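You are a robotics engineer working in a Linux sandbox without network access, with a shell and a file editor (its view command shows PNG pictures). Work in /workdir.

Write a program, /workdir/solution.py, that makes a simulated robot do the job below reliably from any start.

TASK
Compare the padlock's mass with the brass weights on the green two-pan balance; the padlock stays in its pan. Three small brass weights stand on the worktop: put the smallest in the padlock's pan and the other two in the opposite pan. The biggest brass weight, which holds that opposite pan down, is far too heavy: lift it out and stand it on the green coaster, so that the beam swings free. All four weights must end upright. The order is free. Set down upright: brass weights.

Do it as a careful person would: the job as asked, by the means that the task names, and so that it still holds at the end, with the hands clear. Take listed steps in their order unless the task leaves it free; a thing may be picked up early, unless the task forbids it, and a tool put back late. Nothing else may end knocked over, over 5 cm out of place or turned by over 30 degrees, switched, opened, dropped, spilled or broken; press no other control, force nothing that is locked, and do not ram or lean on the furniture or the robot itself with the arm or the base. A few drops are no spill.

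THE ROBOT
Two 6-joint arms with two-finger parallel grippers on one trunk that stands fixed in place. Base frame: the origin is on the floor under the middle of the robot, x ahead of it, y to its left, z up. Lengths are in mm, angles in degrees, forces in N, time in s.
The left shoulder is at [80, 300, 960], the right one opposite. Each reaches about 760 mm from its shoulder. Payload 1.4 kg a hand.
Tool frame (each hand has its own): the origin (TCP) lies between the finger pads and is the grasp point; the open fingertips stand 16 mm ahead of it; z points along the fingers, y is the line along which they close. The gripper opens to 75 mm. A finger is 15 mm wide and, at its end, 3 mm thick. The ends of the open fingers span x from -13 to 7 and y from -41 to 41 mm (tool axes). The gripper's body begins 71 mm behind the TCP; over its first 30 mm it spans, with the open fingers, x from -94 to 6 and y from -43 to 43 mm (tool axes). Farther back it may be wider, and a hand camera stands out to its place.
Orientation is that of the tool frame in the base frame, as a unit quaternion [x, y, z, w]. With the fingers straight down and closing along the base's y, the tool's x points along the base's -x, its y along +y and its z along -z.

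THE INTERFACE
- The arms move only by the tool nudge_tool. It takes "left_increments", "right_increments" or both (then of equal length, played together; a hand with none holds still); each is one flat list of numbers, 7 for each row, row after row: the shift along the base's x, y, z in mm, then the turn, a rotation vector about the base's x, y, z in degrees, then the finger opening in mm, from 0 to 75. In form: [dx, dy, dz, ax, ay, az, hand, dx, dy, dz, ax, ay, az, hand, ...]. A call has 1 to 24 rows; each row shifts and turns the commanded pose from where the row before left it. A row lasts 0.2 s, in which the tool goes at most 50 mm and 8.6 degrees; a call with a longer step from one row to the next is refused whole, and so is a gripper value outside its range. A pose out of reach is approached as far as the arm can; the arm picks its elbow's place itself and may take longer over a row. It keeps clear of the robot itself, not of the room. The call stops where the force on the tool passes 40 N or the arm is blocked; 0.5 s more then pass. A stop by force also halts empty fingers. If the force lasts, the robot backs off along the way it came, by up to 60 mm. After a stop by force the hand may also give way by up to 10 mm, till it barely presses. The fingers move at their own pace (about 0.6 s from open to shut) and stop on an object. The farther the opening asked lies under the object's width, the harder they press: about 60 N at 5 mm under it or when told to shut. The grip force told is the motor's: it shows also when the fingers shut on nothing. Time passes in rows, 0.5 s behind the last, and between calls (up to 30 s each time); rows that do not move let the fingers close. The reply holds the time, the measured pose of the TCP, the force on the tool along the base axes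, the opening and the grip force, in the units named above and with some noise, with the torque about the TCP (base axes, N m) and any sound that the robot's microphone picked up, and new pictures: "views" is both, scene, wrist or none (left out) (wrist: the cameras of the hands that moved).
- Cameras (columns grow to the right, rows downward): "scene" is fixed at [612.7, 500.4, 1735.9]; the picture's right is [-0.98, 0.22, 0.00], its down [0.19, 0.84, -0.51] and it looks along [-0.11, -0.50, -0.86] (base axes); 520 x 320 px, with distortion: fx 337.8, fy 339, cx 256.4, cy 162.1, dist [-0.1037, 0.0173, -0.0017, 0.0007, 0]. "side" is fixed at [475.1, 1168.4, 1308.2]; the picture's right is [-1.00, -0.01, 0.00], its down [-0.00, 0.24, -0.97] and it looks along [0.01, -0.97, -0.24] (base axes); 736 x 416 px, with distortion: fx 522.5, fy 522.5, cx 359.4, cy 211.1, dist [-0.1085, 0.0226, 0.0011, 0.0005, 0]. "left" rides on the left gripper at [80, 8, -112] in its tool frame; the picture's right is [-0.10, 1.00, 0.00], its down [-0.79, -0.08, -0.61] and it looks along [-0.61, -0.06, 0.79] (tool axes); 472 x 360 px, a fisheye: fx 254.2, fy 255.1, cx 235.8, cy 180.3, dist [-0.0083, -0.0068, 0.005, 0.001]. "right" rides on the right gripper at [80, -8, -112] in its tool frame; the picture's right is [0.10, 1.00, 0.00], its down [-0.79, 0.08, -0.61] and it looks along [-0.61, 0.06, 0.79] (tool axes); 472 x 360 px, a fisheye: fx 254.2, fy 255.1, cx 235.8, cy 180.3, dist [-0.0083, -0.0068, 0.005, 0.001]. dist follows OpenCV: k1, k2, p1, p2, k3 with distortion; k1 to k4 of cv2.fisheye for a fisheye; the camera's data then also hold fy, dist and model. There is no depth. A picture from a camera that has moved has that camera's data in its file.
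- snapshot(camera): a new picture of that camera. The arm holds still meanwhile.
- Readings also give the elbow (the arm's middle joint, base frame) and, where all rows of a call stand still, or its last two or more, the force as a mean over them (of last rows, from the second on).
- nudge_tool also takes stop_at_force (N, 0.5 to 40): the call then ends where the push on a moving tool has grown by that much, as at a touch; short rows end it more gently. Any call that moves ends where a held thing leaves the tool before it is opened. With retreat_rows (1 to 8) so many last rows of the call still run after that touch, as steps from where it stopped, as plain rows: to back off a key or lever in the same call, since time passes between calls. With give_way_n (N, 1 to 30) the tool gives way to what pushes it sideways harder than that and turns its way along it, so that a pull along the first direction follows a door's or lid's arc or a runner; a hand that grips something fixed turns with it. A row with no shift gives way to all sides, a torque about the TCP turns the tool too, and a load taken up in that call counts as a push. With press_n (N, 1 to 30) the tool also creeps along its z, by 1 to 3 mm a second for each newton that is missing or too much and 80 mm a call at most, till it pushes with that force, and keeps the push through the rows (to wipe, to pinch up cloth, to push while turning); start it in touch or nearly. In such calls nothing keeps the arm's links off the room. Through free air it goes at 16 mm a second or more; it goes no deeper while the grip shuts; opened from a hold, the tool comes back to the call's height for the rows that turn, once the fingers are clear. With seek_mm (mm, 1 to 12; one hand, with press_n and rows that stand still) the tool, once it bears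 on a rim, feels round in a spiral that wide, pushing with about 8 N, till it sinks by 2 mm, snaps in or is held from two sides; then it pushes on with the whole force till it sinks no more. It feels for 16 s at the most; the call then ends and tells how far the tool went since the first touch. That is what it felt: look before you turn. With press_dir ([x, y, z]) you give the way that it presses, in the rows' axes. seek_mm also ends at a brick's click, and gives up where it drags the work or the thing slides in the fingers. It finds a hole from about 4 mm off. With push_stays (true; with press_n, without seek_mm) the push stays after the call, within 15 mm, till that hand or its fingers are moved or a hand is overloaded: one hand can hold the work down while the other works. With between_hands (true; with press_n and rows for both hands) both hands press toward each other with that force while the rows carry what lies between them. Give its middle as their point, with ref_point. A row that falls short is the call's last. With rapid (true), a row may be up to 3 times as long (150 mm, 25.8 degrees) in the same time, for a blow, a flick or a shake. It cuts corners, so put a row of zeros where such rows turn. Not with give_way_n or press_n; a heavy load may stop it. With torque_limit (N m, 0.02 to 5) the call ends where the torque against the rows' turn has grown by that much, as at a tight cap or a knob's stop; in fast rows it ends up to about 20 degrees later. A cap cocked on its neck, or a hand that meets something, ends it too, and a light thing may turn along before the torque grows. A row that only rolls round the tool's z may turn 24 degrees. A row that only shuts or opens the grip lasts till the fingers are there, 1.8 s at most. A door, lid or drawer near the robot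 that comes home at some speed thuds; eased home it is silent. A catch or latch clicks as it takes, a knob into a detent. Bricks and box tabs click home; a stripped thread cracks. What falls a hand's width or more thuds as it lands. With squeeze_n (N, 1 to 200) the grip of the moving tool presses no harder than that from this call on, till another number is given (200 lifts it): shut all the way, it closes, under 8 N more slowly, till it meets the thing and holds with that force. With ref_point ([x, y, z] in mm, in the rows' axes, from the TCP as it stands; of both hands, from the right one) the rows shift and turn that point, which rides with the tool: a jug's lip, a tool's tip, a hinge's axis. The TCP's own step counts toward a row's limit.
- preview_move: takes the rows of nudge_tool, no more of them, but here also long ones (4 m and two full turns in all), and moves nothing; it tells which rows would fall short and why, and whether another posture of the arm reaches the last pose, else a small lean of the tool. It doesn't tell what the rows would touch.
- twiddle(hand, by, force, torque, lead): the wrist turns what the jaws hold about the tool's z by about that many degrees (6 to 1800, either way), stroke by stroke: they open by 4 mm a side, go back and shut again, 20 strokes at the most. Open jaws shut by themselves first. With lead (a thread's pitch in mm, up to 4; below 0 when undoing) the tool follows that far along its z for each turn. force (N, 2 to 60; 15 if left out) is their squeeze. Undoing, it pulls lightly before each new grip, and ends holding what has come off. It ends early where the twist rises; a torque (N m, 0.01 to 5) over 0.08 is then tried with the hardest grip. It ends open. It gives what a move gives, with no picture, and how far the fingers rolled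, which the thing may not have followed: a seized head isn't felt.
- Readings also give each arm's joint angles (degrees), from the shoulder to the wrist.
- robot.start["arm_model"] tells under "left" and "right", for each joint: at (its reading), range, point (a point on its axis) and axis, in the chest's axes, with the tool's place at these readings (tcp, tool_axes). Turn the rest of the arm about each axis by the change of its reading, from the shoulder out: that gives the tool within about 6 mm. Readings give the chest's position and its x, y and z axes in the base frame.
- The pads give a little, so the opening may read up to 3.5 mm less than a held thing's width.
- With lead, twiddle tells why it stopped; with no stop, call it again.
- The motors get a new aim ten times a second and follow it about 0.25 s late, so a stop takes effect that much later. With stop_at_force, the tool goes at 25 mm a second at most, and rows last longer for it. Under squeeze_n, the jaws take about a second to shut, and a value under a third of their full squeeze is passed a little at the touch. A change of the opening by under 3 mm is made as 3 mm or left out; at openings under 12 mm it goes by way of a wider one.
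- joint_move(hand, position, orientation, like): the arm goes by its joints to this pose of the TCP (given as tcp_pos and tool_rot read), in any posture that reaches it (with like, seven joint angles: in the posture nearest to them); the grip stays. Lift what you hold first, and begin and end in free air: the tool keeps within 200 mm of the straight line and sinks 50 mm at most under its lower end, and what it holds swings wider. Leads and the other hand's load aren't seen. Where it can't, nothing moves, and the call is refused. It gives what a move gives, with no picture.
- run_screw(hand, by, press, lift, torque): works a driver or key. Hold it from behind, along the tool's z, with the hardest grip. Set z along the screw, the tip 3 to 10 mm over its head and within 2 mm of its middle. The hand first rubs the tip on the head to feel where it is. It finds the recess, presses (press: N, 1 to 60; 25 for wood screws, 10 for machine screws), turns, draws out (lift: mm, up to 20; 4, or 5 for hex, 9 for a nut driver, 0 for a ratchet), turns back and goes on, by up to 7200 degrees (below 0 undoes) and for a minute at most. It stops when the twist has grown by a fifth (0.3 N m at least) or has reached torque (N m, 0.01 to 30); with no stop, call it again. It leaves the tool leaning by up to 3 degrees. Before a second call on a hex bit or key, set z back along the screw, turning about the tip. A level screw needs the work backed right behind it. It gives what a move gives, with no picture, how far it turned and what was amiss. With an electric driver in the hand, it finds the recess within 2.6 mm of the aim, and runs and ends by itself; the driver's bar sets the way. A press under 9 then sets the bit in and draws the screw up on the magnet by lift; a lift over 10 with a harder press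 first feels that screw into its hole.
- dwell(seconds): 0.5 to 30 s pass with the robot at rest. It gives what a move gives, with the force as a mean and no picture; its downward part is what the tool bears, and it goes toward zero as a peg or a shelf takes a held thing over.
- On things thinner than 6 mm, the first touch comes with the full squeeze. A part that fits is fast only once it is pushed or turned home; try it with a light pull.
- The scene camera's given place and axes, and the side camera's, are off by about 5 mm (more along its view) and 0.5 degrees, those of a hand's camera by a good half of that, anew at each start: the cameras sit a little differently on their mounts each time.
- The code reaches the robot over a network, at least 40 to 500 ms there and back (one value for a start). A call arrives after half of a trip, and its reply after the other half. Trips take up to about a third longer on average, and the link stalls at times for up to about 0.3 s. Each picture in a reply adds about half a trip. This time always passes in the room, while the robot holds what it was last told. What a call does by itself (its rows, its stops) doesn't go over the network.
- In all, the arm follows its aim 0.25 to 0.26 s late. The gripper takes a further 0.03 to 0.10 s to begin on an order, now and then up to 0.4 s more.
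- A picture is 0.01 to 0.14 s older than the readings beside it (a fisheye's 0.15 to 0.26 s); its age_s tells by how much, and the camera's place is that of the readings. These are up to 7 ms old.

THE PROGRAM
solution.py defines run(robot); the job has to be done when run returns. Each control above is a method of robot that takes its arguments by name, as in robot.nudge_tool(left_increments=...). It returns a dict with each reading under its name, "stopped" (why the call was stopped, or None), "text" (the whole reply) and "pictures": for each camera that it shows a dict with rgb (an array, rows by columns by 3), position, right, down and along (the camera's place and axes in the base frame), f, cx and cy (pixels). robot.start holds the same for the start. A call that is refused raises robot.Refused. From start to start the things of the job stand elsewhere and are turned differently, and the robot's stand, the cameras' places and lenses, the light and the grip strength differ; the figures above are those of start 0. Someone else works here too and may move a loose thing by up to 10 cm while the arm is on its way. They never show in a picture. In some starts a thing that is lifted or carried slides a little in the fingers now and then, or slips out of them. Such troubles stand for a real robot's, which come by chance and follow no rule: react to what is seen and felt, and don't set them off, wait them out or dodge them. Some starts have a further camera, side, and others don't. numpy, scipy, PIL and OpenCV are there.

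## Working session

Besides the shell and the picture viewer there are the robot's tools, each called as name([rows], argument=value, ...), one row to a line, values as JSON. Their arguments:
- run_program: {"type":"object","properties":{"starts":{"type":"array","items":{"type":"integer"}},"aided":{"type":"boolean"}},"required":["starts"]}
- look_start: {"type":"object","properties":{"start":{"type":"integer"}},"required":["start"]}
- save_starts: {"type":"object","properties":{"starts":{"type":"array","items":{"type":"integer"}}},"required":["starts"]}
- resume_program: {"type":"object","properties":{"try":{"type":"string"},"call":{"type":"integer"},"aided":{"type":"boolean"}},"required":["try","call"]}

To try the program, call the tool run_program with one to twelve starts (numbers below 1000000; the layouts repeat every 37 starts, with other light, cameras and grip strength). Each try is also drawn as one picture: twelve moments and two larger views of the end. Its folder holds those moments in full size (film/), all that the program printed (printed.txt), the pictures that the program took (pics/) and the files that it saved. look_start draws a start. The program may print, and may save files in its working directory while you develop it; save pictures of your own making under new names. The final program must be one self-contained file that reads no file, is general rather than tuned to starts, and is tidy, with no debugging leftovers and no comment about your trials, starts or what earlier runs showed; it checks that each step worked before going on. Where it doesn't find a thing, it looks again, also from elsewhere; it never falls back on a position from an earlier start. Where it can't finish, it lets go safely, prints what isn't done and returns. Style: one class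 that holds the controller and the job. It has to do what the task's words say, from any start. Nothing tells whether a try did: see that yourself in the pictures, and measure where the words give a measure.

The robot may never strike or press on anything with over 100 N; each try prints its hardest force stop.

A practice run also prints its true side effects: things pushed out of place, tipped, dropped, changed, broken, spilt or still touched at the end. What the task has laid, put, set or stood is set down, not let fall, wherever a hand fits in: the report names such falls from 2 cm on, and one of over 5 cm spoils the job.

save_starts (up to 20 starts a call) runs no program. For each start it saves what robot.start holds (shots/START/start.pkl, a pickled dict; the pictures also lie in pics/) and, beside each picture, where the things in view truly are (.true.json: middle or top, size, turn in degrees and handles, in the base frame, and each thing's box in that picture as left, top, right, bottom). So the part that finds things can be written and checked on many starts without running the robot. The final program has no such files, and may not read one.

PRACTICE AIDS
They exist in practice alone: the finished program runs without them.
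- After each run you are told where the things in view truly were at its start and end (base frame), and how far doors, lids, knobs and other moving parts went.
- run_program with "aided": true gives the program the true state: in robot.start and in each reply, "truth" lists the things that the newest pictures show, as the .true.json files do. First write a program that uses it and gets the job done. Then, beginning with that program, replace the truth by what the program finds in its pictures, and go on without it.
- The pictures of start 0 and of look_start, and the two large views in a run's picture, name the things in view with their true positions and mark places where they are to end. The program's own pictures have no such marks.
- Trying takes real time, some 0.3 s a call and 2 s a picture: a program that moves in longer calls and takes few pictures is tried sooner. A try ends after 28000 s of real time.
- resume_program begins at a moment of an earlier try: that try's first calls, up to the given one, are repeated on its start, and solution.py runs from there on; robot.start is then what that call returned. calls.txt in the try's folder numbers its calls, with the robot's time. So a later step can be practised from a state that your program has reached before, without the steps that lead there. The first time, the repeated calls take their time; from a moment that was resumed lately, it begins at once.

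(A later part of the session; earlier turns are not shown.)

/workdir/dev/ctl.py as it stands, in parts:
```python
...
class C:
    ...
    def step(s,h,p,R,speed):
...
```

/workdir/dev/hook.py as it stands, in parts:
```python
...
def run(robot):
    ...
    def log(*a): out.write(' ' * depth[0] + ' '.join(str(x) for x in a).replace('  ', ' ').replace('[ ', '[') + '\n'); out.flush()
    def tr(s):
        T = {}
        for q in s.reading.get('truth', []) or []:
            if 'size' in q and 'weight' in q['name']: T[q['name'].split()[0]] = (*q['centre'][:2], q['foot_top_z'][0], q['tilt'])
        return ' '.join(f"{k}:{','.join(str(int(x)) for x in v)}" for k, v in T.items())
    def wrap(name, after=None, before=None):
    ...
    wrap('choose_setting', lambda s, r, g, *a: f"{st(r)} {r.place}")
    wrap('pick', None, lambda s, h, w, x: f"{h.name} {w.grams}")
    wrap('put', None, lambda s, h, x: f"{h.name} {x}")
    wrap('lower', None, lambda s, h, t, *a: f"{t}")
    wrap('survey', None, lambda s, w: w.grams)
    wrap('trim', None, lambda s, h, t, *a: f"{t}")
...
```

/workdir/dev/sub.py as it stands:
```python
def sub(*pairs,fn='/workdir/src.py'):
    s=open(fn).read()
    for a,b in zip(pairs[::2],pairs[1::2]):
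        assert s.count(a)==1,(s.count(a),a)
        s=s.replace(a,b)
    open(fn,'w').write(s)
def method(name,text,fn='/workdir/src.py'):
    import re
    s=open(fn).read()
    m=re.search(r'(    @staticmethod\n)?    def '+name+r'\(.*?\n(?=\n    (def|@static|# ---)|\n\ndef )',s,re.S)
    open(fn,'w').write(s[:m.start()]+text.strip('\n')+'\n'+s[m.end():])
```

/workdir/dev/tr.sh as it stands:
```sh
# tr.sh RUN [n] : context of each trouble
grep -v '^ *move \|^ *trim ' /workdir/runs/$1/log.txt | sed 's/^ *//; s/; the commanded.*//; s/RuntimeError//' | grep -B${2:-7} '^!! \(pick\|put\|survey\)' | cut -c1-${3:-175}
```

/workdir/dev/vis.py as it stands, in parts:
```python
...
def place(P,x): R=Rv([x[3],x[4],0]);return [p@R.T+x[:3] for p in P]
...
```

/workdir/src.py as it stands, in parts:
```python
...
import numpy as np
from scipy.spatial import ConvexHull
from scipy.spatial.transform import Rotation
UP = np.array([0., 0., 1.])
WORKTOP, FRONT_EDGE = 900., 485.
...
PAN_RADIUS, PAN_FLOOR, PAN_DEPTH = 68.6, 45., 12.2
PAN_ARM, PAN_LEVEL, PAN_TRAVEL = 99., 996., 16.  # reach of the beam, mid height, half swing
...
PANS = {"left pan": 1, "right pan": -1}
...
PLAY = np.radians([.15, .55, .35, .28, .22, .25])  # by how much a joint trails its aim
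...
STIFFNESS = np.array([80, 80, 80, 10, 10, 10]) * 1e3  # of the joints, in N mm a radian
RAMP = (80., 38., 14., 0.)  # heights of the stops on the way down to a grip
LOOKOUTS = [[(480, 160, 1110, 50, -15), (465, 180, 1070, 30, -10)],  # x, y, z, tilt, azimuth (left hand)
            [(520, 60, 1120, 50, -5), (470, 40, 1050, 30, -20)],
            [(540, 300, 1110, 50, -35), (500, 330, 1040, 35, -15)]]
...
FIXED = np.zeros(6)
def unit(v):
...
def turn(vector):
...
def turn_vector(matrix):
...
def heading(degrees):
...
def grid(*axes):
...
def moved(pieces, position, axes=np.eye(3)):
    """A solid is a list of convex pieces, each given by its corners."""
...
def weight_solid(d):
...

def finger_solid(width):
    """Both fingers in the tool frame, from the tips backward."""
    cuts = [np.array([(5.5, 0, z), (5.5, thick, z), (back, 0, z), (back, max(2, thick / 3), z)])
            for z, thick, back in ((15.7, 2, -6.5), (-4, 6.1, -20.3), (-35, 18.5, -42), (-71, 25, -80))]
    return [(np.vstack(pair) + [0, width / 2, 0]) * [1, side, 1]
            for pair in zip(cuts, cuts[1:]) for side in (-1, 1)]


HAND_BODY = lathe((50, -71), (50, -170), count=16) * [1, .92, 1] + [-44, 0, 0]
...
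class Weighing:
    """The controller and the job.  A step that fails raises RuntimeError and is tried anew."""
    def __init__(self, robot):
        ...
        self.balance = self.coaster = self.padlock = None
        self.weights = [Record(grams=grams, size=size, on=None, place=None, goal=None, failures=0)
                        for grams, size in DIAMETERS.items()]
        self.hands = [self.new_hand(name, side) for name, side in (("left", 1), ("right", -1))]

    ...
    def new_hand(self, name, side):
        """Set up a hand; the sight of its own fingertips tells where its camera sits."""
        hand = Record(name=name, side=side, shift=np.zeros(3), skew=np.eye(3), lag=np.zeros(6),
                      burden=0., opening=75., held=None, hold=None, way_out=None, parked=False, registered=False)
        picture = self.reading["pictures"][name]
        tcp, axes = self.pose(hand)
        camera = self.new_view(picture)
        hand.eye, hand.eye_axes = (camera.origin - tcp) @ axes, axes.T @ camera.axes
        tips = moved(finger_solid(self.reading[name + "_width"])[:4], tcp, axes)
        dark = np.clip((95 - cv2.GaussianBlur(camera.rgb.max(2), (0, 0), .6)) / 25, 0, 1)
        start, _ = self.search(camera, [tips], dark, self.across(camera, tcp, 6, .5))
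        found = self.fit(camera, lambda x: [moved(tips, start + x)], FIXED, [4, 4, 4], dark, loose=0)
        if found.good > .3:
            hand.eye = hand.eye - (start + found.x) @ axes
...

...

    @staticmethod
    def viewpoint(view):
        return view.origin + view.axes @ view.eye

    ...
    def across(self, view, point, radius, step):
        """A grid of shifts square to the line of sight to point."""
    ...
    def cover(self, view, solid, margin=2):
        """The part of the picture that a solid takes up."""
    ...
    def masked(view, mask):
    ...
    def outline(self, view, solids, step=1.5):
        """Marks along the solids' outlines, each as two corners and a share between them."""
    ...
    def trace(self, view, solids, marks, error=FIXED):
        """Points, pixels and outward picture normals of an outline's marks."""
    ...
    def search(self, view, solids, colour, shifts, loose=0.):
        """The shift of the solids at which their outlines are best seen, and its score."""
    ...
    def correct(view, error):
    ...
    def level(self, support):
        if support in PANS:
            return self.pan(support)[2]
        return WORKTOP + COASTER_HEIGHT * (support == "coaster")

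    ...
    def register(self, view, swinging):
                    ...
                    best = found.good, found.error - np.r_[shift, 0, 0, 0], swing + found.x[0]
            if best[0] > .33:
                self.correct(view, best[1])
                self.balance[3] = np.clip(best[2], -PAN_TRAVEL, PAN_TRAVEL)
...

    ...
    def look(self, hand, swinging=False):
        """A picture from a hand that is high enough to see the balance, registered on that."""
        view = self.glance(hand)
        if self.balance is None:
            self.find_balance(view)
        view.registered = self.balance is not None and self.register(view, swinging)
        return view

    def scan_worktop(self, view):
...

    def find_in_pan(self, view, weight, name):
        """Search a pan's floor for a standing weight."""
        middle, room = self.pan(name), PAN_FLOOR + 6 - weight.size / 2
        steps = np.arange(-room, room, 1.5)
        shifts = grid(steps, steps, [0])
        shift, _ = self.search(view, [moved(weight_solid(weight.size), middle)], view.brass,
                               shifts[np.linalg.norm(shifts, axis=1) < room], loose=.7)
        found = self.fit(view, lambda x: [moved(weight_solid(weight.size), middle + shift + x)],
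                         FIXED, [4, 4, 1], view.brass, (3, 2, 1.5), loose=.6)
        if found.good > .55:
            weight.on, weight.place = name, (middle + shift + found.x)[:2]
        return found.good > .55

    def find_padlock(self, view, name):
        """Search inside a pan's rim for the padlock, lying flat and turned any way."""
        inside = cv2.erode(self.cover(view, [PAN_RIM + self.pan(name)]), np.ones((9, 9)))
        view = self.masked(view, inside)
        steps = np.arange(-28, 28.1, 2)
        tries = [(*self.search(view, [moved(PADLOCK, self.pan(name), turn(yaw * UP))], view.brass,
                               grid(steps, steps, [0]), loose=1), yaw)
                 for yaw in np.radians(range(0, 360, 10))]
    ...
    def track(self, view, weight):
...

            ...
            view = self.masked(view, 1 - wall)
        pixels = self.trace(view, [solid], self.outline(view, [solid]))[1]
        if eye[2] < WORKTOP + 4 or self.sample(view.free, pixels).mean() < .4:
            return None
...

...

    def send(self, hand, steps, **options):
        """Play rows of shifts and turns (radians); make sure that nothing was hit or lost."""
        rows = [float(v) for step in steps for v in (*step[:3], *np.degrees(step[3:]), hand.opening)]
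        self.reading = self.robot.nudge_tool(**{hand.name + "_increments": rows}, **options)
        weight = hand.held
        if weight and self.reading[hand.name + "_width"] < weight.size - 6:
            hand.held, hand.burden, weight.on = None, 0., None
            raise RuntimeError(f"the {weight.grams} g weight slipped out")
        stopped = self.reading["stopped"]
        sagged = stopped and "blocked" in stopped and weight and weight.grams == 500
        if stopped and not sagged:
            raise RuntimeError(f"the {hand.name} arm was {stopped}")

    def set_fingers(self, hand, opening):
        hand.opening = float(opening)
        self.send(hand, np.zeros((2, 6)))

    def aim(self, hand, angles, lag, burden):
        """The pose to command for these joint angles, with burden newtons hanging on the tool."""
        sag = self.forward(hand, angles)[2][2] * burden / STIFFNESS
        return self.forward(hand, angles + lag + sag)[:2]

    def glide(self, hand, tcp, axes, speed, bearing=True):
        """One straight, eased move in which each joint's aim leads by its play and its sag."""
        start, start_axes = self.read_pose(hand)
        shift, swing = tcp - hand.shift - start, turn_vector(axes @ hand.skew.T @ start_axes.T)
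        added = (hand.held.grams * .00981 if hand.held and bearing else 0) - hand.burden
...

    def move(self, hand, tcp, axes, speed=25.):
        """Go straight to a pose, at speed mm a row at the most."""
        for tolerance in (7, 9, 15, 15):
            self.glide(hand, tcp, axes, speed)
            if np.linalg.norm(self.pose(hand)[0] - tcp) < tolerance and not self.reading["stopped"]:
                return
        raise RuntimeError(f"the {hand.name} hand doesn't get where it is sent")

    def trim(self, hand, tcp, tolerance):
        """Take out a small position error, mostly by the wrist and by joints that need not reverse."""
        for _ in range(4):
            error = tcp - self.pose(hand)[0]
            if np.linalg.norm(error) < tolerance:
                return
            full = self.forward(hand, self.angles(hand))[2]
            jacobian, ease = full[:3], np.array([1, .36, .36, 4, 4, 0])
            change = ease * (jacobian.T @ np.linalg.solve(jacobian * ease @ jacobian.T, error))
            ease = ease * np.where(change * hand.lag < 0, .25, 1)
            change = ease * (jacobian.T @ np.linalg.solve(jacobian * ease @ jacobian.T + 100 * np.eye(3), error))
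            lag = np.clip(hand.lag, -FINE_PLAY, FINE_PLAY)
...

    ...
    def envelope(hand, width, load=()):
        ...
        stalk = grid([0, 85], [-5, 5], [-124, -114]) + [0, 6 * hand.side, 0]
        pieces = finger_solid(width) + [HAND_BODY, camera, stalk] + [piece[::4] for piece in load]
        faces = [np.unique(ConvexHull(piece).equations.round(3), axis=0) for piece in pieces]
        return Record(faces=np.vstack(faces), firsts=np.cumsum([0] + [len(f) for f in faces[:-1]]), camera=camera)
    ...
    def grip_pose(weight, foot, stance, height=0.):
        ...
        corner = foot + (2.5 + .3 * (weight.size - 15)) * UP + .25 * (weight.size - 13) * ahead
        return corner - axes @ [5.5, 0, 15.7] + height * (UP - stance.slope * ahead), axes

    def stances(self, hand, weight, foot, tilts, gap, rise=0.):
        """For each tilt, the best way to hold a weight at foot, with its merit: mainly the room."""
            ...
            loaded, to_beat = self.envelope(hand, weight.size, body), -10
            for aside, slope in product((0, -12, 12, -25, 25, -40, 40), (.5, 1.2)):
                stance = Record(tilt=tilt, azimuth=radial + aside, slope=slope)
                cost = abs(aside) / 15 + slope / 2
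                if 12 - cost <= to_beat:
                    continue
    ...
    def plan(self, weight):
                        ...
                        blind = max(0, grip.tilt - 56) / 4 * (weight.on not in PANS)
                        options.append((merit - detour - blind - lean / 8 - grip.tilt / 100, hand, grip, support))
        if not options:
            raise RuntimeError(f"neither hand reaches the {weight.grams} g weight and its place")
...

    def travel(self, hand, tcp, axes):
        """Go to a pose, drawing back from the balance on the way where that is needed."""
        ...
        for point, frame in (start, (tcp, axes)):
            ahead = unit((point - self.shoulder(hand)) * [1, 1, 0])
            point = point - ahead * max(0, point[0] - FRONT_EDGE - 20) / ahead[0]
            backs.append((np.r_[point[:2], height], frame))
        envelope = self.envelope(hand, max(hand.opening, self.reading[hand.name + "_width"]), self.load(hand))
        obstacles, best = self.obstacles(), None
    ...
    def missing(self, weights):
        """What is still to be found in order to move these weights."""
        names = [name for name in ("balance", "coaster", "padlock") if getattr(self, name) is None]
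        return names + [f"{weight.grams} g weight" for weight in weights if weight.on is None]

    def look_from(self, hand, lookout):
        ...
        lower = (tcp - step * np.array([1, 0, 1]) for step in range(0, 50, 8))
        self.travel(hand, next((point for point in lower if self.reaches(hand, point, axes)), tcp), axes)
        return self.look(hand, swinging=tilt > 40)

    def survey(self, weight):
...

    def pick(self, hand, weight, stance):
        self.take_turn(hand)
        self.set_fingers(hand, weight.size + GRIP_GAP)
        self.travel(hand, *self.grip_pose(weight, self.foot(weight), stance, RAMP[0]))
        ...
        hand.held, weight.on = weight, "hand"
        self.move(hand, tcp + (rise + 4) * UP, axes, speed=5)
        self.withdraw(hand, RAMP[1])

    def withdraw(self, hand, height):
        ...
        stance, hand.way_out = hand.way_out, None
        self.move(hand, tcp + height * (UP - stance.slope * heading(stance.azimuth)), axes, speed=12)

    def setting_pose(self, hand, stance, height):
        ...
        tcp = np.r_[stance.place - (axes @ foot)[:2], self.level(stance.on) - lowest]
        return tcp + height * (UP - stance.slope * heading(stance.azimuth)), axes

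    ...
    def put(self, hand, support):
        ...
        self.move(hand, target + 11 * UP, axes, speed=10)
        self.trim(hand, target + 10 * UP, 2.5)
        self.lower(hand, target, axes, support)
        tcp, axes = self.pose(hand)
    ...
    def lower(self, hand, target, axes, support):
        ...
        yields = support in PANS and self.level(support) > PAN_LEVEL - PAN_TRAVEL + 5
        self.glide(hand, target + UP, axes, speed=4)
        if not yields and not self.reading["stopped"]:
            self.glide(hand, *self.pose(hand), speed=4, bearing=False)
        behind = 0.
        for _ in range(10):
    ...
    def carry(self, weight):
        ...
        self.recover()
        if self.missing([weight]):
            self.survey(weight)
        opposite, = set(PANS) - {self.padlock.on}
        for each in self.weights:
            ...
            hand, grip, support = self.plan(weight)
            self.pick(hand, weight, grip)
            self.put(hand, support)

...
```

```bash
cd /workdir; python - <<'E'
import sys; sys.path.insert(0,'dev')
from sub import *
sub(
# calibration
'''        start, _ = self.search(camera, [tips], dark, self.across(camera, tcp, 6, .5))
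        found = self.fit(camera, lambda x: [moved(tips, start + x)], FIXED, [4, 4, 4], dark, loose=0)
''','''        depths = np.outer(range(-12, 13, 3), unit(tcp - camera.origin))
        shifts = (self.across(camera, tcp, 9, .75)[:, None] + depths).reshape(-1, 3)
        start, _ = self.search(camera, [tips], dark, shifts)
        found = self.fit(camera, lambda x: [moved(tips, start + x)], FIXED, [4, 4, 4], dark, loose=0)
''',
'''        hand = Record(name=name, side=side, shift=np.zeros(3), skew=np.eye(3), lag=np.zeros(6),
                      burden=0., opening=75., held=None, hold=None, way_out=None, parked=False, registered=False)
        picture = self.reading["pictures"][name]
        tcp, axes = self.pose(hand)
''','''        hand = Record(name=name, side=side, shift=np.zeros(3), skew=np.eye(3), lag=np.zeros(6),
                      burden=0., opening=75., held=None, hold=None, way_out=None,
                      parked=False, registered=False)
        picture = self.reading["pictures"][name]
        tcp, axes = self.pose(hand)
        hand.command = tcp
''',
'''        self.weights = [Record(grams=grams, size=size, on=None, place=None, goal=None, failures=0)
''','''        self.weights = [Record(grams=grams, size=size, on=None, place=None, goal=None, failures=0, tried=[])
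''',
# registration
'''            if best[0] > .33:
                self.correct(view, best[1])''','''            if best[0] > (.42 if radius else .33):
                self.correct(view, best[1])''',
'''        view = self.glance(hand)
        if self.balance is None:
            self.find_balance(view)
        view.registered = self.balance is not None and self.register(view, swinging)
        return view
''','''        view, sought = self.glance(hand), self.balance is None
        if sought:
            self.find_balance(view)
        view.registered = self.balance is not None and self.register(view, swinging)
        if sought and view.registered:  # with nothing else to go by, the hand is taken to be where it is read
            self.balance[:2] -= hand.shift[:2]
            self.correct(view, np.r_[-hand.shift[:2], 0, 0, 0, 0])
        return view
''',
'''        self.travel(hand, next((point for point in lower if self.reaches(hand, point, axes)), tcp), axes)
''','''        self.travel(hand, next((point for point in lower if self.reaches(hand, point, axes)), tcp), axes)
        hand.registered = False
''',
# planning model
'''def finger_solid(width):
    """Both fingers in the tool frame, from the tips backward."""
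    cuts = [np.array([(5.5, 0, z), (5.5, thick, z), (back, 0, z), (back, max(2, thick / 3), z)])
            for z, thick, back in ((15.7, 2, -6.5), (-4, 6.1, -20.3), (-35, 18.5, -42), (-71, 25, -80))]
''','''def finger_solid(width, backs=(-6.5, -20.3, -42, -80)):
    """Both fingers in the tool frame, from the tips backward."""
    cuts = [np.array([(5.5, 0, z), (5.5, thick, z), (back, 0, z), (back, max(2, thick / 2.5), z)])
            for z, thick, back in zip((15.7, -4, -35, -71), (2, 6.1, 18.5, 25), backs)]
''',
'''        pieces = finger_solid(width) + [HAND_BODY, camera, stalk] + [piece[::4] for piece in load]
''','''        fingers = finger_solid(width, backs=(-9, -29, -61, -96))
        pieces = fingers + [HAND_BODY, camera, stalk] + [piece[::4] for piece in load]
''',
'''                cost = abs(aside) / 15 + slope / 2
''','''                cost = abs(aside) / 15 + slope / 2 + 3 * self.screened(weight, foot, stance.azimuth)
''',
'''    def stances(self, hand,''','''    def screened(self, weight, foot, azimuth):
        """Whether another weight hides foot from a hand that comes along azimuth."""
        others = [other for other in self.weights if other is not weight and other.on == "worktop"]
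        offsets = [(self.foot(other) - foot) @ turn(np.radians(azimuth) * UP) for other in others]
        return any(-150 < ahead < 0 and abs(aside) < 18 and up == 0 for ahead, aside, up in offsets)

    def stances(self, hand,''',
'''                        options.append((merit - detour - blind - lean / 8 - grip.tilt / 100, hand, grip, support))
''','''                        stale = sum(abs(tilt - grip.tilt) < 6 for tilt in weight.tried)
                        merit -= detour + blind + stale + lean / 8 + grip.tilt / 100
                        options.append((merit, hand, grip, support))
''',
'''            point = point - ahead * max(0, point[0] - FRONT_EDGE - 20) / ahead[0]
            backs.append((np.r_[point[:2], height], frame))
''','''            backs.append((np.r_[self.drawn_back(hand, point)[:2], height], frame))
''',
'''            ahead = unit((point - self.shoulder(hand)) * [1, 1, 0])
''','',
'''    def travel(self, hand, tcp, axes):''','''    def drawn_back(self, hand, tcp):
        """A point clear of the balance but still over the worktop, on the way from tcp to the shoulder."""
        ahead = (tcp - self.shoulder(hand)) * [1, 1, 0]
        return tcp - ahead * max(0, tcp[0] - FRONT_EDGE - 32) / ahead[0]

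    @staticmethod
    def ramp(stance, height, place=None):
        """The offset at height up a stance's ramp; a load to or from place stays over the worktop."""
        slope = stance.slope if place is None else np.clip((place[0] - FRONT_EDGE - 30) / RAMP[0], 0, stance.slope)
        return height * (UP - slope * heading(stance.azimuth))

    def travel(self, hand, tcp, axes):''',
'''    @staticmethod
    def grip_pose(weight, foot, stance, height=0.):''','''    def grip_pose(self, weight, foot, stance, height=0.):''',
'''        return corner - axes @ [5.5, 0, 15.7] + height * (UP - stance.slope * ahead), axes''',
'''        return corner - axes @ [5.5, 0, 15.7] + self.ramp(stance, height), axes''',
'''        return tcp + height * (UP - stance.slope * heading(stance.azimuth)), axes''',
'''        return tcp + self.ramp(stance, height, stance.place), axes''',
'''        self.move(hand, tcp + height * (UP - stance.slope * heading(stance.azimuth)), axes, speed=12)''',
'''        self.move(hand, tcp + self.ramp(stance, height, tcp if hand.held else None), axes, speed=12)''',
# track: hide what other weights cover
'''        pixels = self.trace(view, [solid], self.outline(view, [solid]))[1]
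''','''        for other in self.weights:
            if other.on == weight.on and np.linalg.norm(self.foot(other) - eye) < np.linalg.norm(foot - eye):
                view = self.masked(view, 1 - self.cover(view, moved(weight_solid(other.size), self.foot(other))))
        pixels = self.trace(view, [solid], self.outline(view, [solid]))[1]
''',
)
method('find_in_pan','''
    def find_in_pan(self, view, weight, name):
        """Search the free part of a pan's floor for a standing weight."""
        middle, room = self.pan(name), PAN_FLOOR + 6 - weight.size / 2
        steps = np.arange(-room, room, 1.5)
        shifts = grid(steps, steps, [0])
        taken = self.obstacles(weight)
        taken = taken[(taken[:, 2] > middle[2] + 1) & (taken[:, 2] < middle[2] + PAN_DEPTH)]
        gaps = KDTree(taken[:, :2]).query((middle + shifts)[:, :2])[0]
        shifts = shifts[(np.linalg.norm(shifts, axis=1) < room) & (gaps > weight.size / 2 - 4)]
        if not len(shifts):
            return False
        shift, _ = self.search(view, [moved(weight_solid(weight.size), middle)], view.brass, shifts, loose=.7)
        found = self.fit(view, lambda x: [moved(weight_solid(weight.size), middle + shift + x)],
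                         FIXED, [4, 4, 1], view.brass, (3, 2, 1.5), loose=.6)
        if found.good < .62 - weight.size / 220:
            return False
        weight.on, weight.place = name, (middle + shift + found.x)[:2]
        return True
''')
sub('from scipy.spatial import ConvexHull','from scipy.spatial import ConvexHull, KDTree')
method('send','''
    def send(self, hand, steps, **options):
        """Play rows of shifts and turns (radians); make sure that nothing was hit or lost.

        An arm that sags under the big weight may be called blocked; glide deals with that.
        """
        rows = [float(v) for step in steps for v in (*step[:3], *np.degrees(step[3:]), hand.opening)]
        self.reading = self.robot.nudge_tool(**{hand.name + "_increments": rows}, **options)
        weight, stopped = hand.held, self.reading["stopped"]
        hand.command = hand.command + np.sum(steps, axis=0)[:3]
        if stopped or weight:
            hand.command = self.read_pose(hand)[0]
        if weight and self.reading[hand.name + "_width"] < weight.size - 6:
            hand.held, hand.burden, weight.on = None, 0., None
            raise RuntimeError(f"the {weight.grams} g weight slipped out")
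        if stopped and not ("blocked" in stopped and weight and weight.grams == 500):
            raise RuntimeError(f"the {hand.name} arm was {stopped}")

    def eases_off(self, hand):
        """An empty hand far behind its command presses on something: take that back and say so."""
        strain = hand.command - self.read_pose(hand)[0]
        pressing = np.linalg.norm(strain) > 20
        if pressing:
            self.send(hand, [np.r_[-strain / 3, 0, 0, 0]] * 3 + [np.zeros(6)])
        return pressing
''')
method('glide','''
    def glide(self, hand, route, speed, bearing=True):
        """Eased straight moves through the poses of a route, in one call.

        Each joint's aim leads by its play and its sag.  The first leg takes up or gives off the load.
        """
        burden = hand.held.grams * .00981 if hand.held and bearing else 0.
        poses = [self.read_pose(hand)] * 2 + [(tcp - hand.shift, axes @ hand.skew.T) for tcp, axes in route]
        legs = [(*a, b[0] - a[0], turn_vector(b[1] @ a[1].T)) for a, b in zip(poses, poses[1:])]
        counts = np.array([1.5 * max(np.linalg.norm(shift) / speed, np.linalg.norm(swing) / .1, .01)
                           for _, _, shift, swing in legs])
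        counts[0] = 1.2 * abs(burden - hand.burden)
        counts = np.ceil(counts * min(1, (23 - len(legs)) / max(counts.sum(), 1))).astype(int)
        first = angles = self.angles(hand)
        lag, steps, borne = hand.lag, [], hand.burden
        aim = self.aim(hand, angles, lag, borne)
        for (start, start_axes, shift, swing), count in zip(legs, counts):
            for share in (1 - np.cos(np.linspace(0, np.pi, count + 1)[1:])) / 2:
                ahead = self.inverse(hand, start + share * shift, turn(share * swing) @ start_axes, angles)
                if ahead is None:
                    raise RuntimeError(f"a pose is out of the {hand.name} arm's reach")
                lag, angles = np.clip(lag + 4 * (ahead - angles), -PLAY, PLAY), ahead
                before, aim = aim, self.aim(hand, angles, lag, borne + share * (burden - borne))
                steps.append(np.r_[aim[0] - before[0], turn_vector(aim[1] @ before[1].T)])
            borne = burden
        hand.parked, hand.lag, hand.burden = False, lag, burden
        self.send(hand, steps + [np.zeros(6)] * 2)
        if self.reading["stopped"]:  # the command has lost its lead: the arm sinks, or a support takes the load
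            self.send(hand, np.zeros((4, 6)))
            give = (self.forward(hand, angles)[2][2] ** 2 / STIFFNESS).sum()
            hand.burden = np.clip((poses[-1][0] - self.read_pose(hand)[0])[2] / give, 0, burden)
            return False
        got = self.angles(hand)
        rest = np.clip(lag + angles - got, -PLAY, PLAY)
        dragged = (abs(got - first) > np.radians(.15)) & ((got - first) * lag > 0)
        hand.lag = np.where(dragged, np.sign(lag) * np.maximum(abs(lag), abs(rest)), rest)
        return True
''')
method('move','''
    def move(self, hand, tcp, axes, speed=25.):
        """Go straight to a pose, at speed mm a row at the most."""
        for tolerance in (7, 11, 15):
            if not self.glide(hand, [(tcp, axes)], speed) or np.linalg.norm(self.pose(hand)[0] - tcp) < tolerance:
                return
            if self.eases_off(hand):
                break
        raise RuntimeError(f"the {hand.name} hand doesn't get where it is sent")
''')
sub('''            if np.linalg.norm(error) < tolerance:
                return
            full =''','''            if self.eases_off(hand) or np.linalg.norm(error) < tolerance:
                return
            error = error * min(1, 6 / np.linalg.norm(error))
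            full =''',
'''        for _ in range(4):
            self.sight(hand, weight, high=False)
            target = self.grip_pose(weight, self.foot(weight), stance)[0]
            error = (self.pose(hand)[0] - target) @ turn(np.radians(stance.azimuth) * UP)
            if np.linalg.norm(error / [2.5, 2, 1.6]) < weight.size ** .5 / 4:
                break
            self.trim(hand, target, 1.2)
        foot, rise = self.foot(weight), self.rise(weight)
''','''        for tolerance in (1, 1, 1.5, 2.5):
            self.sight(hand, weight, high=False)
            target = self.grip_pose(weight, self.foot(weight), stance)[0]
            error = (self.pose(hand)[0] - target) @ turn(np.radians(stance.azimuth) * UP)
            if np.linalg.norm(error / [2.5, 2, 1.6]) < tolerance * weight.size ** .5 / 4:
                return
            self.trim(hand, target, 1.2)
        raise RuntimeError(f"the fingers don't get round the {weight.grams} g weight")

    def lift(self, hand, weight):
        """Grip the weight between the open fingers and take it up and clear of the balance."""
        foot, rise, in_pan = self.foot(weight), self.rise(weight), weight.on in PANS
''',
'''        self.move(hand, tcp + (rise + 4) * UP, axes, speed=5)
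        self.withdraw(hand, RAMP[1])
''','''        raised = tcp + (rise + 4) * UP
        route = [raised, raised + self.ramp(hand.way_out, RAMP[1], foot)]
        route += [self.drawn_back(hand, route[1])] * in_pan
        self.move(hand, raised, axes, speed=5)
        self.glide(hand, [(point, axes) for point in route], speed=18 if in_pan else 12)
        hand.way_out = None
''',
'''    def pick(self, hand, weight, stance):
        self.take_turn(hand)
''','''    def approach(self, hand, weight, stance):
        """Bring the open fingers round a weight, looking at it on the way."""
        self.take_turn(hand)
''',
'''        self.trim(hand, target + 10 * UP, 2.5)
''','''        if support in PANS:
            self.trim(hand, target + 10 * UP, 2.5)
''',
'''        self.glide(hand, target + UP, axes, speed=4)
        if not yields and not self.reading["stopped"]:
            self.glide(hand, *self.pose(hand), speed=4, bearing=False)
''','''        self.glide(hand, [(target + UP, axes)], speed=4)
        if not yields:
            self.glide(hand, [], speed=4, bearing=False)
''',
'''        if self.missing([weight]):
            self.survey(weight)
''','''        if self.missing([weight]):
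            self.survey([weight])
''',
'''            self.pick(hand, weight, grip)
''','''            weight.tried.append(grip.tilt)
            self.approach(hand, weight, grip)
            weight.tried.pop()
            self.lift(hand, weight)
''',
'''        """What is still to be found in order to move these weights."""
        names = [name for name in ("balance", "coaster", "padlock") if getattr(self, name) is None]
        return names + [f"{weight.grams} g weight" for weight in weights if weight.on is None]
''','''        """What is still to be found in order to move these weights safely."""
        names = [name for name in ("balance", "coaster", "padlock") if getattr(self, name) is None]
        return names + [f"{weight.grams} g weight" for weight in self.weights
                        if weight.on is None and (weight in weights or weight.grams == 500)]
''')
method('survey','''
    def survey(self, weights):
        """Look over the worktop with both hands, and from further places while something is missing."""
        for lookouts in LOOKOUTS:
            for hand in self.hands:
                self.take_turn(hand)
                for lookout, over_pan in zip(lookouts, (True, False)):
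                    view = self.look_from(hand, lookout)
                    if view.registered:
                        hand.surveyed = True
                        self.scan_worktop(view)
                        if over_pan:
                            self.scan_pan(view, hand.name + " pan")
                first = lookouts is LOOKOUTS[0] and hand is self.hands[0]
                if not self.missing(self.weights if first else weights) and all(h.surveyed for h in self.hands):
                    return
            if not any(hand.registered for hand in self.hands):
                self.balance = self.padlock = None
        raise RuntimeError("not found: " + ", ".join(self.missing(weights) or ["the balance from both hands"]))
''')
sub('parked=False, registered=False)','parked=False, registered=False, surveyed=False)',
'''        if self.missing([weight]):
            self.survey([weight])''','''        if self.missing([weight]):
            self.survey([weight])''')
method('run','''
    def inspect(self):
        """Check the finished work: the big weight stands on the coaster and the beam hangs free."""
        big = self.weights[0]
        hand = self.hands[int(self.coaster[1] < 0)]
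        self.take_turn(hand)
        for lookouts in LOOKOUTS:
            view = self.look_from(hand, lookouts[0])
            if view.registered and abs(self.balance[3]) < PAN_TRAVEL - 3:
                self.scan_worktop(view)
                if big.on == "coaster" and self.track(view, big):
                    return
        for weight in self.weights:
            weight.on = None
        raise RuntimeError("the beam isn't seen to hang free with the big weight on the coaster")

    def run(self):
        self.attempt(self.prepare)
        for _ in range(2):
            while any(weight.failures < 6 for weight in self.undone()):
                weight = min(self.undone(), key=lambda w: w.failures // 3)
                weight.failures += not self.attempt(self.carry, weight)
            if self.undone() or self.attempt(self.inspect):
                break
        self.attempt(self.recover)
        for hand in self.hands:
            self.attempt(self.park, hand)
        for weight in self.undone():
            print(f"Not done: the {weight.grams} g weight is not seen in its place.")
''')
sub('''wrap('pick', None, lambda s, h, w, x: f"{h.name} {w.grams}")''','''wrap('approach', None, lambda s, h, w, x: f"{h.name} {w.grams}")
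    wrap('lift', None, lambda s, h, w: f"{h.name} {w.grams}")
    wrap('inspect', None, lambda s: '')
    e0 = Weighing.eases_off
    def eo(s, h):
        d = h.command - s.read_pose(h)[0]; r = e0(s, h)
        if r: log('EASED', d)
        return r
    Weighing.eases_off = eo''','''lambda s, w: w.grams)''','''lambda s, w: w[0].grams)''',fn='/workdir/dev/hook.py')
E
sed -i 's/pick\\|put/approach\\|lift\\|inspect\\|put/' dev/tr.sh; python -m py_compile src.py; cat dev/off4.py; python - <<'E'
import pickle,numpy as np,sys,glob,os
sys.path.insert(0,'/workdir');sys.path.insert(0,'/workdir/dev');from lk import *
R=pickle.load(open('/workdir/dev/rows.pkl','rb'))
L=[r for r in R if not r.g and not r.dead and not r.stop and r.who in('glide','trim')]
print(np.percentile([np.linalg.norm(r.e) for r in L],[50,75,90,95]));print([(r.run[-2:],r.N,r.who[0],round(np.linalg.norm(r.e))) for r in L if np.linalg.norm(r.e)>17 and r.run[-2:] not in('56','61','73')])
f0=Weighing.fit;G=[]
def fit(s,*a,**k): r=f0(s,*a,**k);G.append(round(r.good,2));return r
Weighing.fit=fit
for run in sorted(glob.glob('/workdir/runs/019_*')): Weighing(Record(start=load(os.path.basename(run))[0]))
for s in range(37): Weighing(Record(start=pickle.load(open(f'/workdir/shots/{s}/start.pkl','rb'))))
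print(np.sort(G)[:8]*100,np.median(G))
E
```

```text
import sys,pickle,json,glob,time,numpy as np
sys.path.insert(0,'.');from src import *
np.set_printoptions(precision=0,suppress=True,linewidth=170)
class R: pass
for s in map(int,sys.argv[1:]) if sys.argv[1:] else range(37):
    r=R();r.start=pickle.load(open(f'shots/{s}/start.pkl','rb'));j=Weighing(r);T={};t0=time.time()
    for f in glob.glob(f'shots/{s}/pics/*.true.json'):
        for t in json.load(open(f))['things']:
            if 'size' in t and 'centre' in t: T[t['name']]=np.array(t['centre'][:2])
    j.balance=np.r_[T['two-pan balance'],0,16];j.coaster=T['green coaster'];j.padlock=Record(on='left pan',place=j.pan('left pan')[:2]+[15,-3],yaw=0)
    for w in j.weights:
        w.place=T.get(f'{w.grams} g brass weight');w.on='worktop' if w.grams<500 else 'right pan';w.goal={500:'coaster',20:'left pan'}.get(w.grams,'right pan')
    o=str(s)
    for k in range(8):
        if not j.undone():break
        w=j.undone()[0]
        try:
            h,g,sup=j.plan(w)
            tcp,axes=j.grip_pose(w,j.foot(w),g);h.hold=(j.foot(w)-tcp)@axes,axes.T;h.held=w;w.on='hand';j.balance[3]=-16
            st=j.choose_setting(h,sup);h.held=None;w.on=sup;w.place=st.place
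            o+=f' |{w.grams}{h.name[0]} t{g.tilt} m{g.merit:.0f}>{sup[0]} t{st.tilt:.0f} m{st.merit:.0f}'
        except RuntimeError as e: o+=str(e);break
    print(o,f'{time.time()-t0:.0f}s')
[ 4.6  7.1 11.5 16.5]
[('50', 58, 't', 19), ('50', 59, 't', 23), ('50', 61, 't', 27), ('50', 62, 't', 31), ('50', 63, 't', 34), ('50', 64, 't', 38), ('50', 66, 't', 42), ('50', 67, 't', 45), ('50', 68, 't', 48), ('50', 69, 't', 50), ('50', 71, 't', 53), ('50', 72, 't', 56), ('50', 73, 't', 58), ('50', 74, 't', 60)]
[46. 46. 47. 47. 47. 47. 47. 47.] 0.525
```

```bash
cd /workdir; f(){ grep -v '^ *move \|set_fingers\|scan_work' runs/$1/log.txt | sed 's/^ *//; s/ w [0-9.]* f .*//; s/glance #\([0-9]*\) . T.* '$4':\([-0-9,]*\).*/#\1 T \2/; s/glance #\([0-9]*\) . T '$4':\([-0-9,]*\).*/#\1 T \2/' | sed -n "/#$2 /,/#$3 /p" | cut -c1-95 | paste -sd'|'; echo; }; f 019_start50 48 61 20; grep '^plan' runs/019_start50/log.txt | cut -c1-100; (timeout 500 python dev/off4.py $(seq 0 2 36) > dev/o4a.txt &  timeout 500 python dev/off4.py $(seq 1 2 36) > dev/o4b.txt; wait); cat dev/o4a.txt dev/o4b.txt | sort -n
```

```text
#48 95s glide l 18 [532.5  94.1 1007.4]|#49 T 510,-26,900,0|look #49 l True 0.5/1 sh[-8.7 -0.1 6. ] sk[1.3 -1.4 3. ] sw-16.0|track True [0.65] 500 [567.3 76. ] shz7.1|#50 98s glide l 7 [549.  85.1 963.4]|#51 T 510,-26,900,0|track True [0.59] 500 [566.6 76.3] shz5.5|#52 101s glide l 5 [561.8 76.4 940.4]|#53 T 510,-26,900,0|track True [0.53] 500 [568.3 76.5] shz5.9|#54 103s glide l 5 [570.6 74.5 933.9]|#55 T 510,-26,900,0|track True [0.56] 500 [569.1 78.3] shz6.0|trim [571.  77.5 927.1]|#56 105s trim l 3 [571.7 75.1 930.7]|#57 106s trim l 3 [571.5 75.4 930.2]|#58 108s trim l 3 [571.3 75.9 930.2]|#59 109s trim l 3 [571.3 76.2 930. ]|#60 T 510,-26,900,0|track True [0.56] 500 [569.3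 79.4] shz6.5|trim [571.3 78.6 927.1]|#61 111s trim l 3 [571.4 76.4 930.3]

plan 500 right t68 az5 sl0.5 m9.5 worktop bal[676.6 -3.6 -0.  16. ]
plan 500 left t40 az-24 sl0.5 m11.8 coaster bal[676.6 -3.6 -0. -16. ]
plan 20 left t52 az-37 sl0.5 m11.8 left pan bal[676.6 -3.6 -0. -16. ]
plan 100 right t56 az3 sl0.5 m11.8 right pan bal[676.6 -3.6 -0. -15.6]
plan 50 right t56 az20 sl0.5 m11.8 right pan bal[676.6 -3.6 -0. -15.9]
0 |500r t76 m10>c t76 m11 |20l t56 m12>l t56 m8 |100r t52 m10>r t60 m9 |50r t52 m12>r t52 m10 6s
1 |500r t76 m10>c t80 m11 |20l t56 m12>l t56 m8 |100r t48 m12>r t60 m9 |50r t52 m12>r t52 m10 6s
2 |500r t68 m10>w t68 m10 |500l t40 m12>c t40 m12 |20l t56 m12>l t56 m8 |100r t56 m12>r t60 m9 |50r t52 m11>r t52 m10 7s
3 |500r t68 m10>c t68 m11 |20l t56 m11>l t56 m8 |100r t56 m12>r t60 m9 |50r t52 m12>r t52 m10 7s
4 |500r t72 m10>c t72 m11 |20l t56 m12>l t56 m8 |100r t48 m12>r t60 m9 |50r t52 m12>r t52 m10 6s
5 |500r t72 m10>c t72 m11 |20l t56 m12>l t56 m8 |100r t48 m12>r t60 m9 |50r t52 m12>r t52 m10 6s
6 |500r t68 m10>c t68 m11 |20l t56 m12>l t56 m8 |100r t56 m12>r t60 m9 |50r t52 m12>r t52 m10 6s
7 |500r t72 m10>c t72 m11 |20l t56 m12>l t56 m8 |100r t56 m12>r t60 m9 |50r t52 m11>r t52 m10 7s
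8 |500r t64 m11>c t64 m11 |20l t56 m12>l t56 m8 |100r t56 m12>r t56 m9 |50r t56 m12>r t56 m11 7s
9 |500r t68 m10>c t68 m12 |20l t56 m11>l t56 m8 |100r t48 m12>r t60 m9 |50r t52 m12>r t52 m10 6s
10 |500r t72 m11>c t72 m10 |20l t56 m10>l t56 m8 |100r t56 m11>r t56 m9 |50r t52 m10>r t56 m11 7s
11 |500r t64 m11>w t64 m12 |500l t40 m12>c t40 m12 |20l t56 m10>l t56 m8 |100r t48 m12>r t56 m9 |50r t56 m12>r t56 m11 7s
12 |500r t68 m10>w t68 m11 |500l t40 m12>c t40 m12 |20l t56 m12>l t56 m8 |100r t56 m12>r t60 m9 |50r t52 m12>r t52 m10 7s
13 |500r t68 m10>w t68 m10 |500l t48 m12>c t48 m12 |20l t56 m12>l t56 m8 |100r t56 m12>r t60 m9 |50r t52 m12>r t52 m10 6s
14 |500r t76 m10>c t80 m10 |20l t56 m12>l t56 m8 |100r t48 m12>r t60 m9 |50r t52 m12>r t52 m10 6s
15 |500r t68 m10>w t68 m10 |500l t40 m12>c t40 m12 |20l t56 m12>l t56 m8 |100r t56 m12>r t60 m9 |50r t48 m12>r t52 m10 7s
16 |500r t64 m11>c t64 m12 |20l t56 m12>l t56 m8 |100r t56 m12>r t56 m9 |50r t56 m11>r t56 m11 6s
17 |500r t64 m11>w t64 m11 |500l t52 m12>c t52 m12 |20l t56 m12>l t56 m8 |100r t56 m12>r t56 m9 |50r t56 m12>r t56 m11 7s
18 |500r t68 m10>w t68 m8 |500l t40 m12>c t40 m12 |20l t56 m12>l t56 m8 |100r t56 m11>r t60 m9 |50r t52 m12>r t52 m10 7s
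19 |500r t68 m10>w t68 m12 |500l t40 m12>c t40 m12 |20l t56 m12>l t56 m8 |100r t56 m12>r t60 m9 |50r t52 m12>r t52 m10 6s
20 |500r t68 m10>w t68 m9 |500l t40 m12>c t40 m12 |20l t56 m12>l t56 m8 |100r t48 m12>r t60 m9 |50r t52 m11>r t52 m10 6s
21 |500r t68 m10>w t68 m12 |500l t40 m12>c t40 m12 |20l t56 m11>l t56 m8 |100r t48 m12>r t60 m9 |50r t52 m12>r t52 m10 6s
22 |500r t76 m10>c t80 m10 |20l t52 m5>l t52 m8 |100r t48 m12>r t60 m9 |50r t48 m12>r t52 m10 6s
23 |500r t68 m10>w t68 m10 |500l t48 m12>c t48 m12 |20l t56 m12>l t56 m8 |100r t48 m10>r t60 m9 |50r t52 m10>r t52 m10 6s
24 |500r t72 m10>c t72 m11 |20l t56 m12>l t56 m8 |100r t56 m12>r t60 m9 |50r t52 m-2>r t52 m10 5s
25 |500r t68 m10>c t68 m11 |20l t56 m12>l t56 m8 |100r t56 m12>r t60 m9 |50r t52 m12>r t52 m10 6s
26 |500r t68 m10>c t68 m11 |20l t56 m12>l t56 m8 |100r t56 m12>r t60 m9 |50r t52 m12>r t52 m10 7s
27 |500r t64 m11>c t64 m11 |20l t56 m12>l t56 m8 |100r t48 m12>r t56 m9 |50r t56 m12>r t56 m11 6s
28 |500r t64 m11>w t64 m10 |500l t40 m12>c t40 m12 |20l t52 m8>l t56 m8 |100r t56 m12>r t56 m9 |50r t52 m9>r t56 m11 7s
29 |500r t72 m11>c t72 m10 |20l t56 m11>l t56 m8 |100r t56 m12>r t56 m9 |50r t56 m12>r t56 m11 7s
30 |500r t76 m10>c t80 m10 |20l t44 m8>l t52 m8 |100r t48 m12>r t60 m9 |50r t52 m12>r t52 m10 6s
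31 |500r t76 m10>c t76 m9 |20l t48 m8>l t56 m8 |100r t56 m12>r t56 m9 |50r t56 m12>r t56 m11 7s
32 |500r t64 m11>w t64 m11 |500l t40 m12>c t40 m12 |20l t56 m12>l t56 m8 |100r t56 m12>r t56 m9 |50r t56 m12>r t56 m11 7s
33 |500r t68 m10>w t68 m11 |500l t44 m12>c t44 m12 |20l t56 m12>l t56 m8 |100r t48 m12>r t60 m9 |50r t52 m12>r t52 m10 7s
34 |500r t68 m10>w t68 m11 |500l t44 m12>c t44 m12 |20l t56 m12>l t56 m8 |100r t56 m12>r t60 m9 |50r t52 m12>r t52 m10 7s
35 |500r t68 m10>w t68 m10 |500l t40 m12>c t40 m12 |20l t56 m12>l t56 m8 |100r t48 m12>r t60 m9 |50r t52 m12>r t52 m10 6s
36 |500r t64 m11>c t64 m12 |20r t52 m2>l t64 m5 |100r t52 m9>r t56 m9 |50r t56 m12>r t56 m11 7s
```

```bash
cd /workdir; python - <<'E'
import sys; sys.path.insert(0,'dev')
from sub import *
sub('''            for aside, slope in product((0, -12, 12, -25, 25, -40, 40), (.5, 1.2)):
                stance = Record(tilt=tilt, azimuth=radial + aside, slope=slope)
                cost = abs(aside) / 15 + slope / 2 + 3 * self.screened(weight, foot, stance.azimuth)
''','''            for aside, slope in product((0, -12, 12, -25, 25, -40, 40, -55, 55, -70, 70), (.5, 1.2)):
                stance = Record(tilt=tilt, azimuth=radial + aside, slope=slope)
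                cost = abs(aside) / 18 + slope / 2 + 3 * self.screened(weight, foot, stance.azimuth)
''')
E
cat > dev/off5.py <<'E'
import sys,pickle,time,numpy as np
sys.path.insert(0,'/workdir');from src import *
class R: pass
r=R();r.start=pickle.load(open('/workdir/shots/0/start.pkl','rb'));j=Weighing(r)
g=int(sys.argv[1]);sw=float(sys.argv[2]);by=float(sys.argv[3]) if sys.argv[3:] else 0
j.balance=np.array([680,by,0,sw]);j.coaster=np.array([560,280.]);j.padlock=Record(on='left pan',place=j.pan('left pan')[:2]+[15,-3],yaw=0)
w=[w for w in j.weights if w.grams==g][0];w.on='worktop';t0=time.time()
ys=list(range(210,-211,-30));print(g,sw,'   ',' '.join(f'{y:8d}' for y in ys))
for x in (690,660,620,605,590,570):
    o=[]
    for y in ys:
        if x>636-w.size/2-4 and abs(y)<140+w.size/2+4: o.append('    .   ');continue
        w.place=np.array([x,y+by],float);best=(-99,'',0,0)
        for h in j.hands:
            if h.side*y<-100: continue
            for t,s in j.plan_grip(h,w,range(44,81,4)).items(): best=max(best,(s.merit,h.name[0],t,s.azimuth))
        o.append(f'{best[0]:3.0f}{best[1]:1s}{best[2]:2d}  ')
    print(x,'      ',' '.join(o))
print(round(time.time()-t0))
E
(timeout 550 python dev/off5.py 20 -16 > dev/o4a.txt &  timeout 550 python dev/off5.py 100 -16 > dev/o4b.txt; wait); cat dev/o4a.txt dev/o4b.txt; python dev/off4.py 22 24 36
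```

```text
20 -16.0          210      180      150      120       90       60       30        0      -30      -60      -90     -120     -150     -180     -210
690         11l48    -6l52       .        .        .        .        .        .        .        .        .        .        .     -4r52    11r48  
660         12l48    -0l52       .        .        .        .        .        .        .        .        .        .        .      1r52    12r48  
620         12l48    11l48     3l48    -3l52    -4l52    -0r52     2r52     3l48     2l52     1l52    -2r52     2r52     5r48    11r48    12r48  
605         12l48    12l48    11l48     6l52     5l52     8r48    12r48    12l48    12l48    10l48     7r52     8r52    12r48    12r48    12r48  
590         12l72    12l68    12l52    12l48    11l72    12r48    12r48    12r48    12r48    12l48    11r72    12r48    12r52    12r68    12r72  
570         12l80    12l80    12l80    12l80    12r48    12r48    12r52    12r68    12r76    12r80    12r80    12r80    12r80    12r80    12r80  
14
100 -16.0          210      180      150      120       90       60       30        0      -30      -60      -90     -120     -150     -180     -210
690          8l48    -7l56       .        .        .        .        .        .        .        .        .        .        .     -5r52     8r48  
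660         10l48     1l52       .        .        .        .        .        .        .        .        .        .        .      3r52    11r48  
620         12l48    10l48       .        .        .        .        .        .        .        .        .        .        .     11r48    12r48  
605         12l48    12l48    11l48     6l52     4l52     6r52    10r48    10r48    10l48     8l48     7r52     7r52    11r48    12r48    12r48  
590         12l68    12l52    12l48    12l48    11l68    12r48    12r48    12r48    12l48    12l48    11r68    12r48    12r48    12r52    12r68  
570         12l80    12l80    12l80    12l80    12r48    12r48    12r52    12r60    12r72    12r76    12r80    12r80    12r80    12r80    12r80  
12
22 |500r t76 m10>c t80 m10 |20l t52 m5>l t52 m8 |100r t48 m12>r t60 m9 |50r t48 m12>r t52 m10 7s
24 |500r t72 m10>c t72 m11 |20l t56 m12>l t56 m9 |100r t56 m12>r t60 m9 |50r t52 m-1>r t52 m10 6s
36 |500r t64 m11>c t64 m12 |20r t52 m3>l t64 m5 |100r t52 m9>r t56 m9 |50r t56 m12>r t56 m11 7s
```

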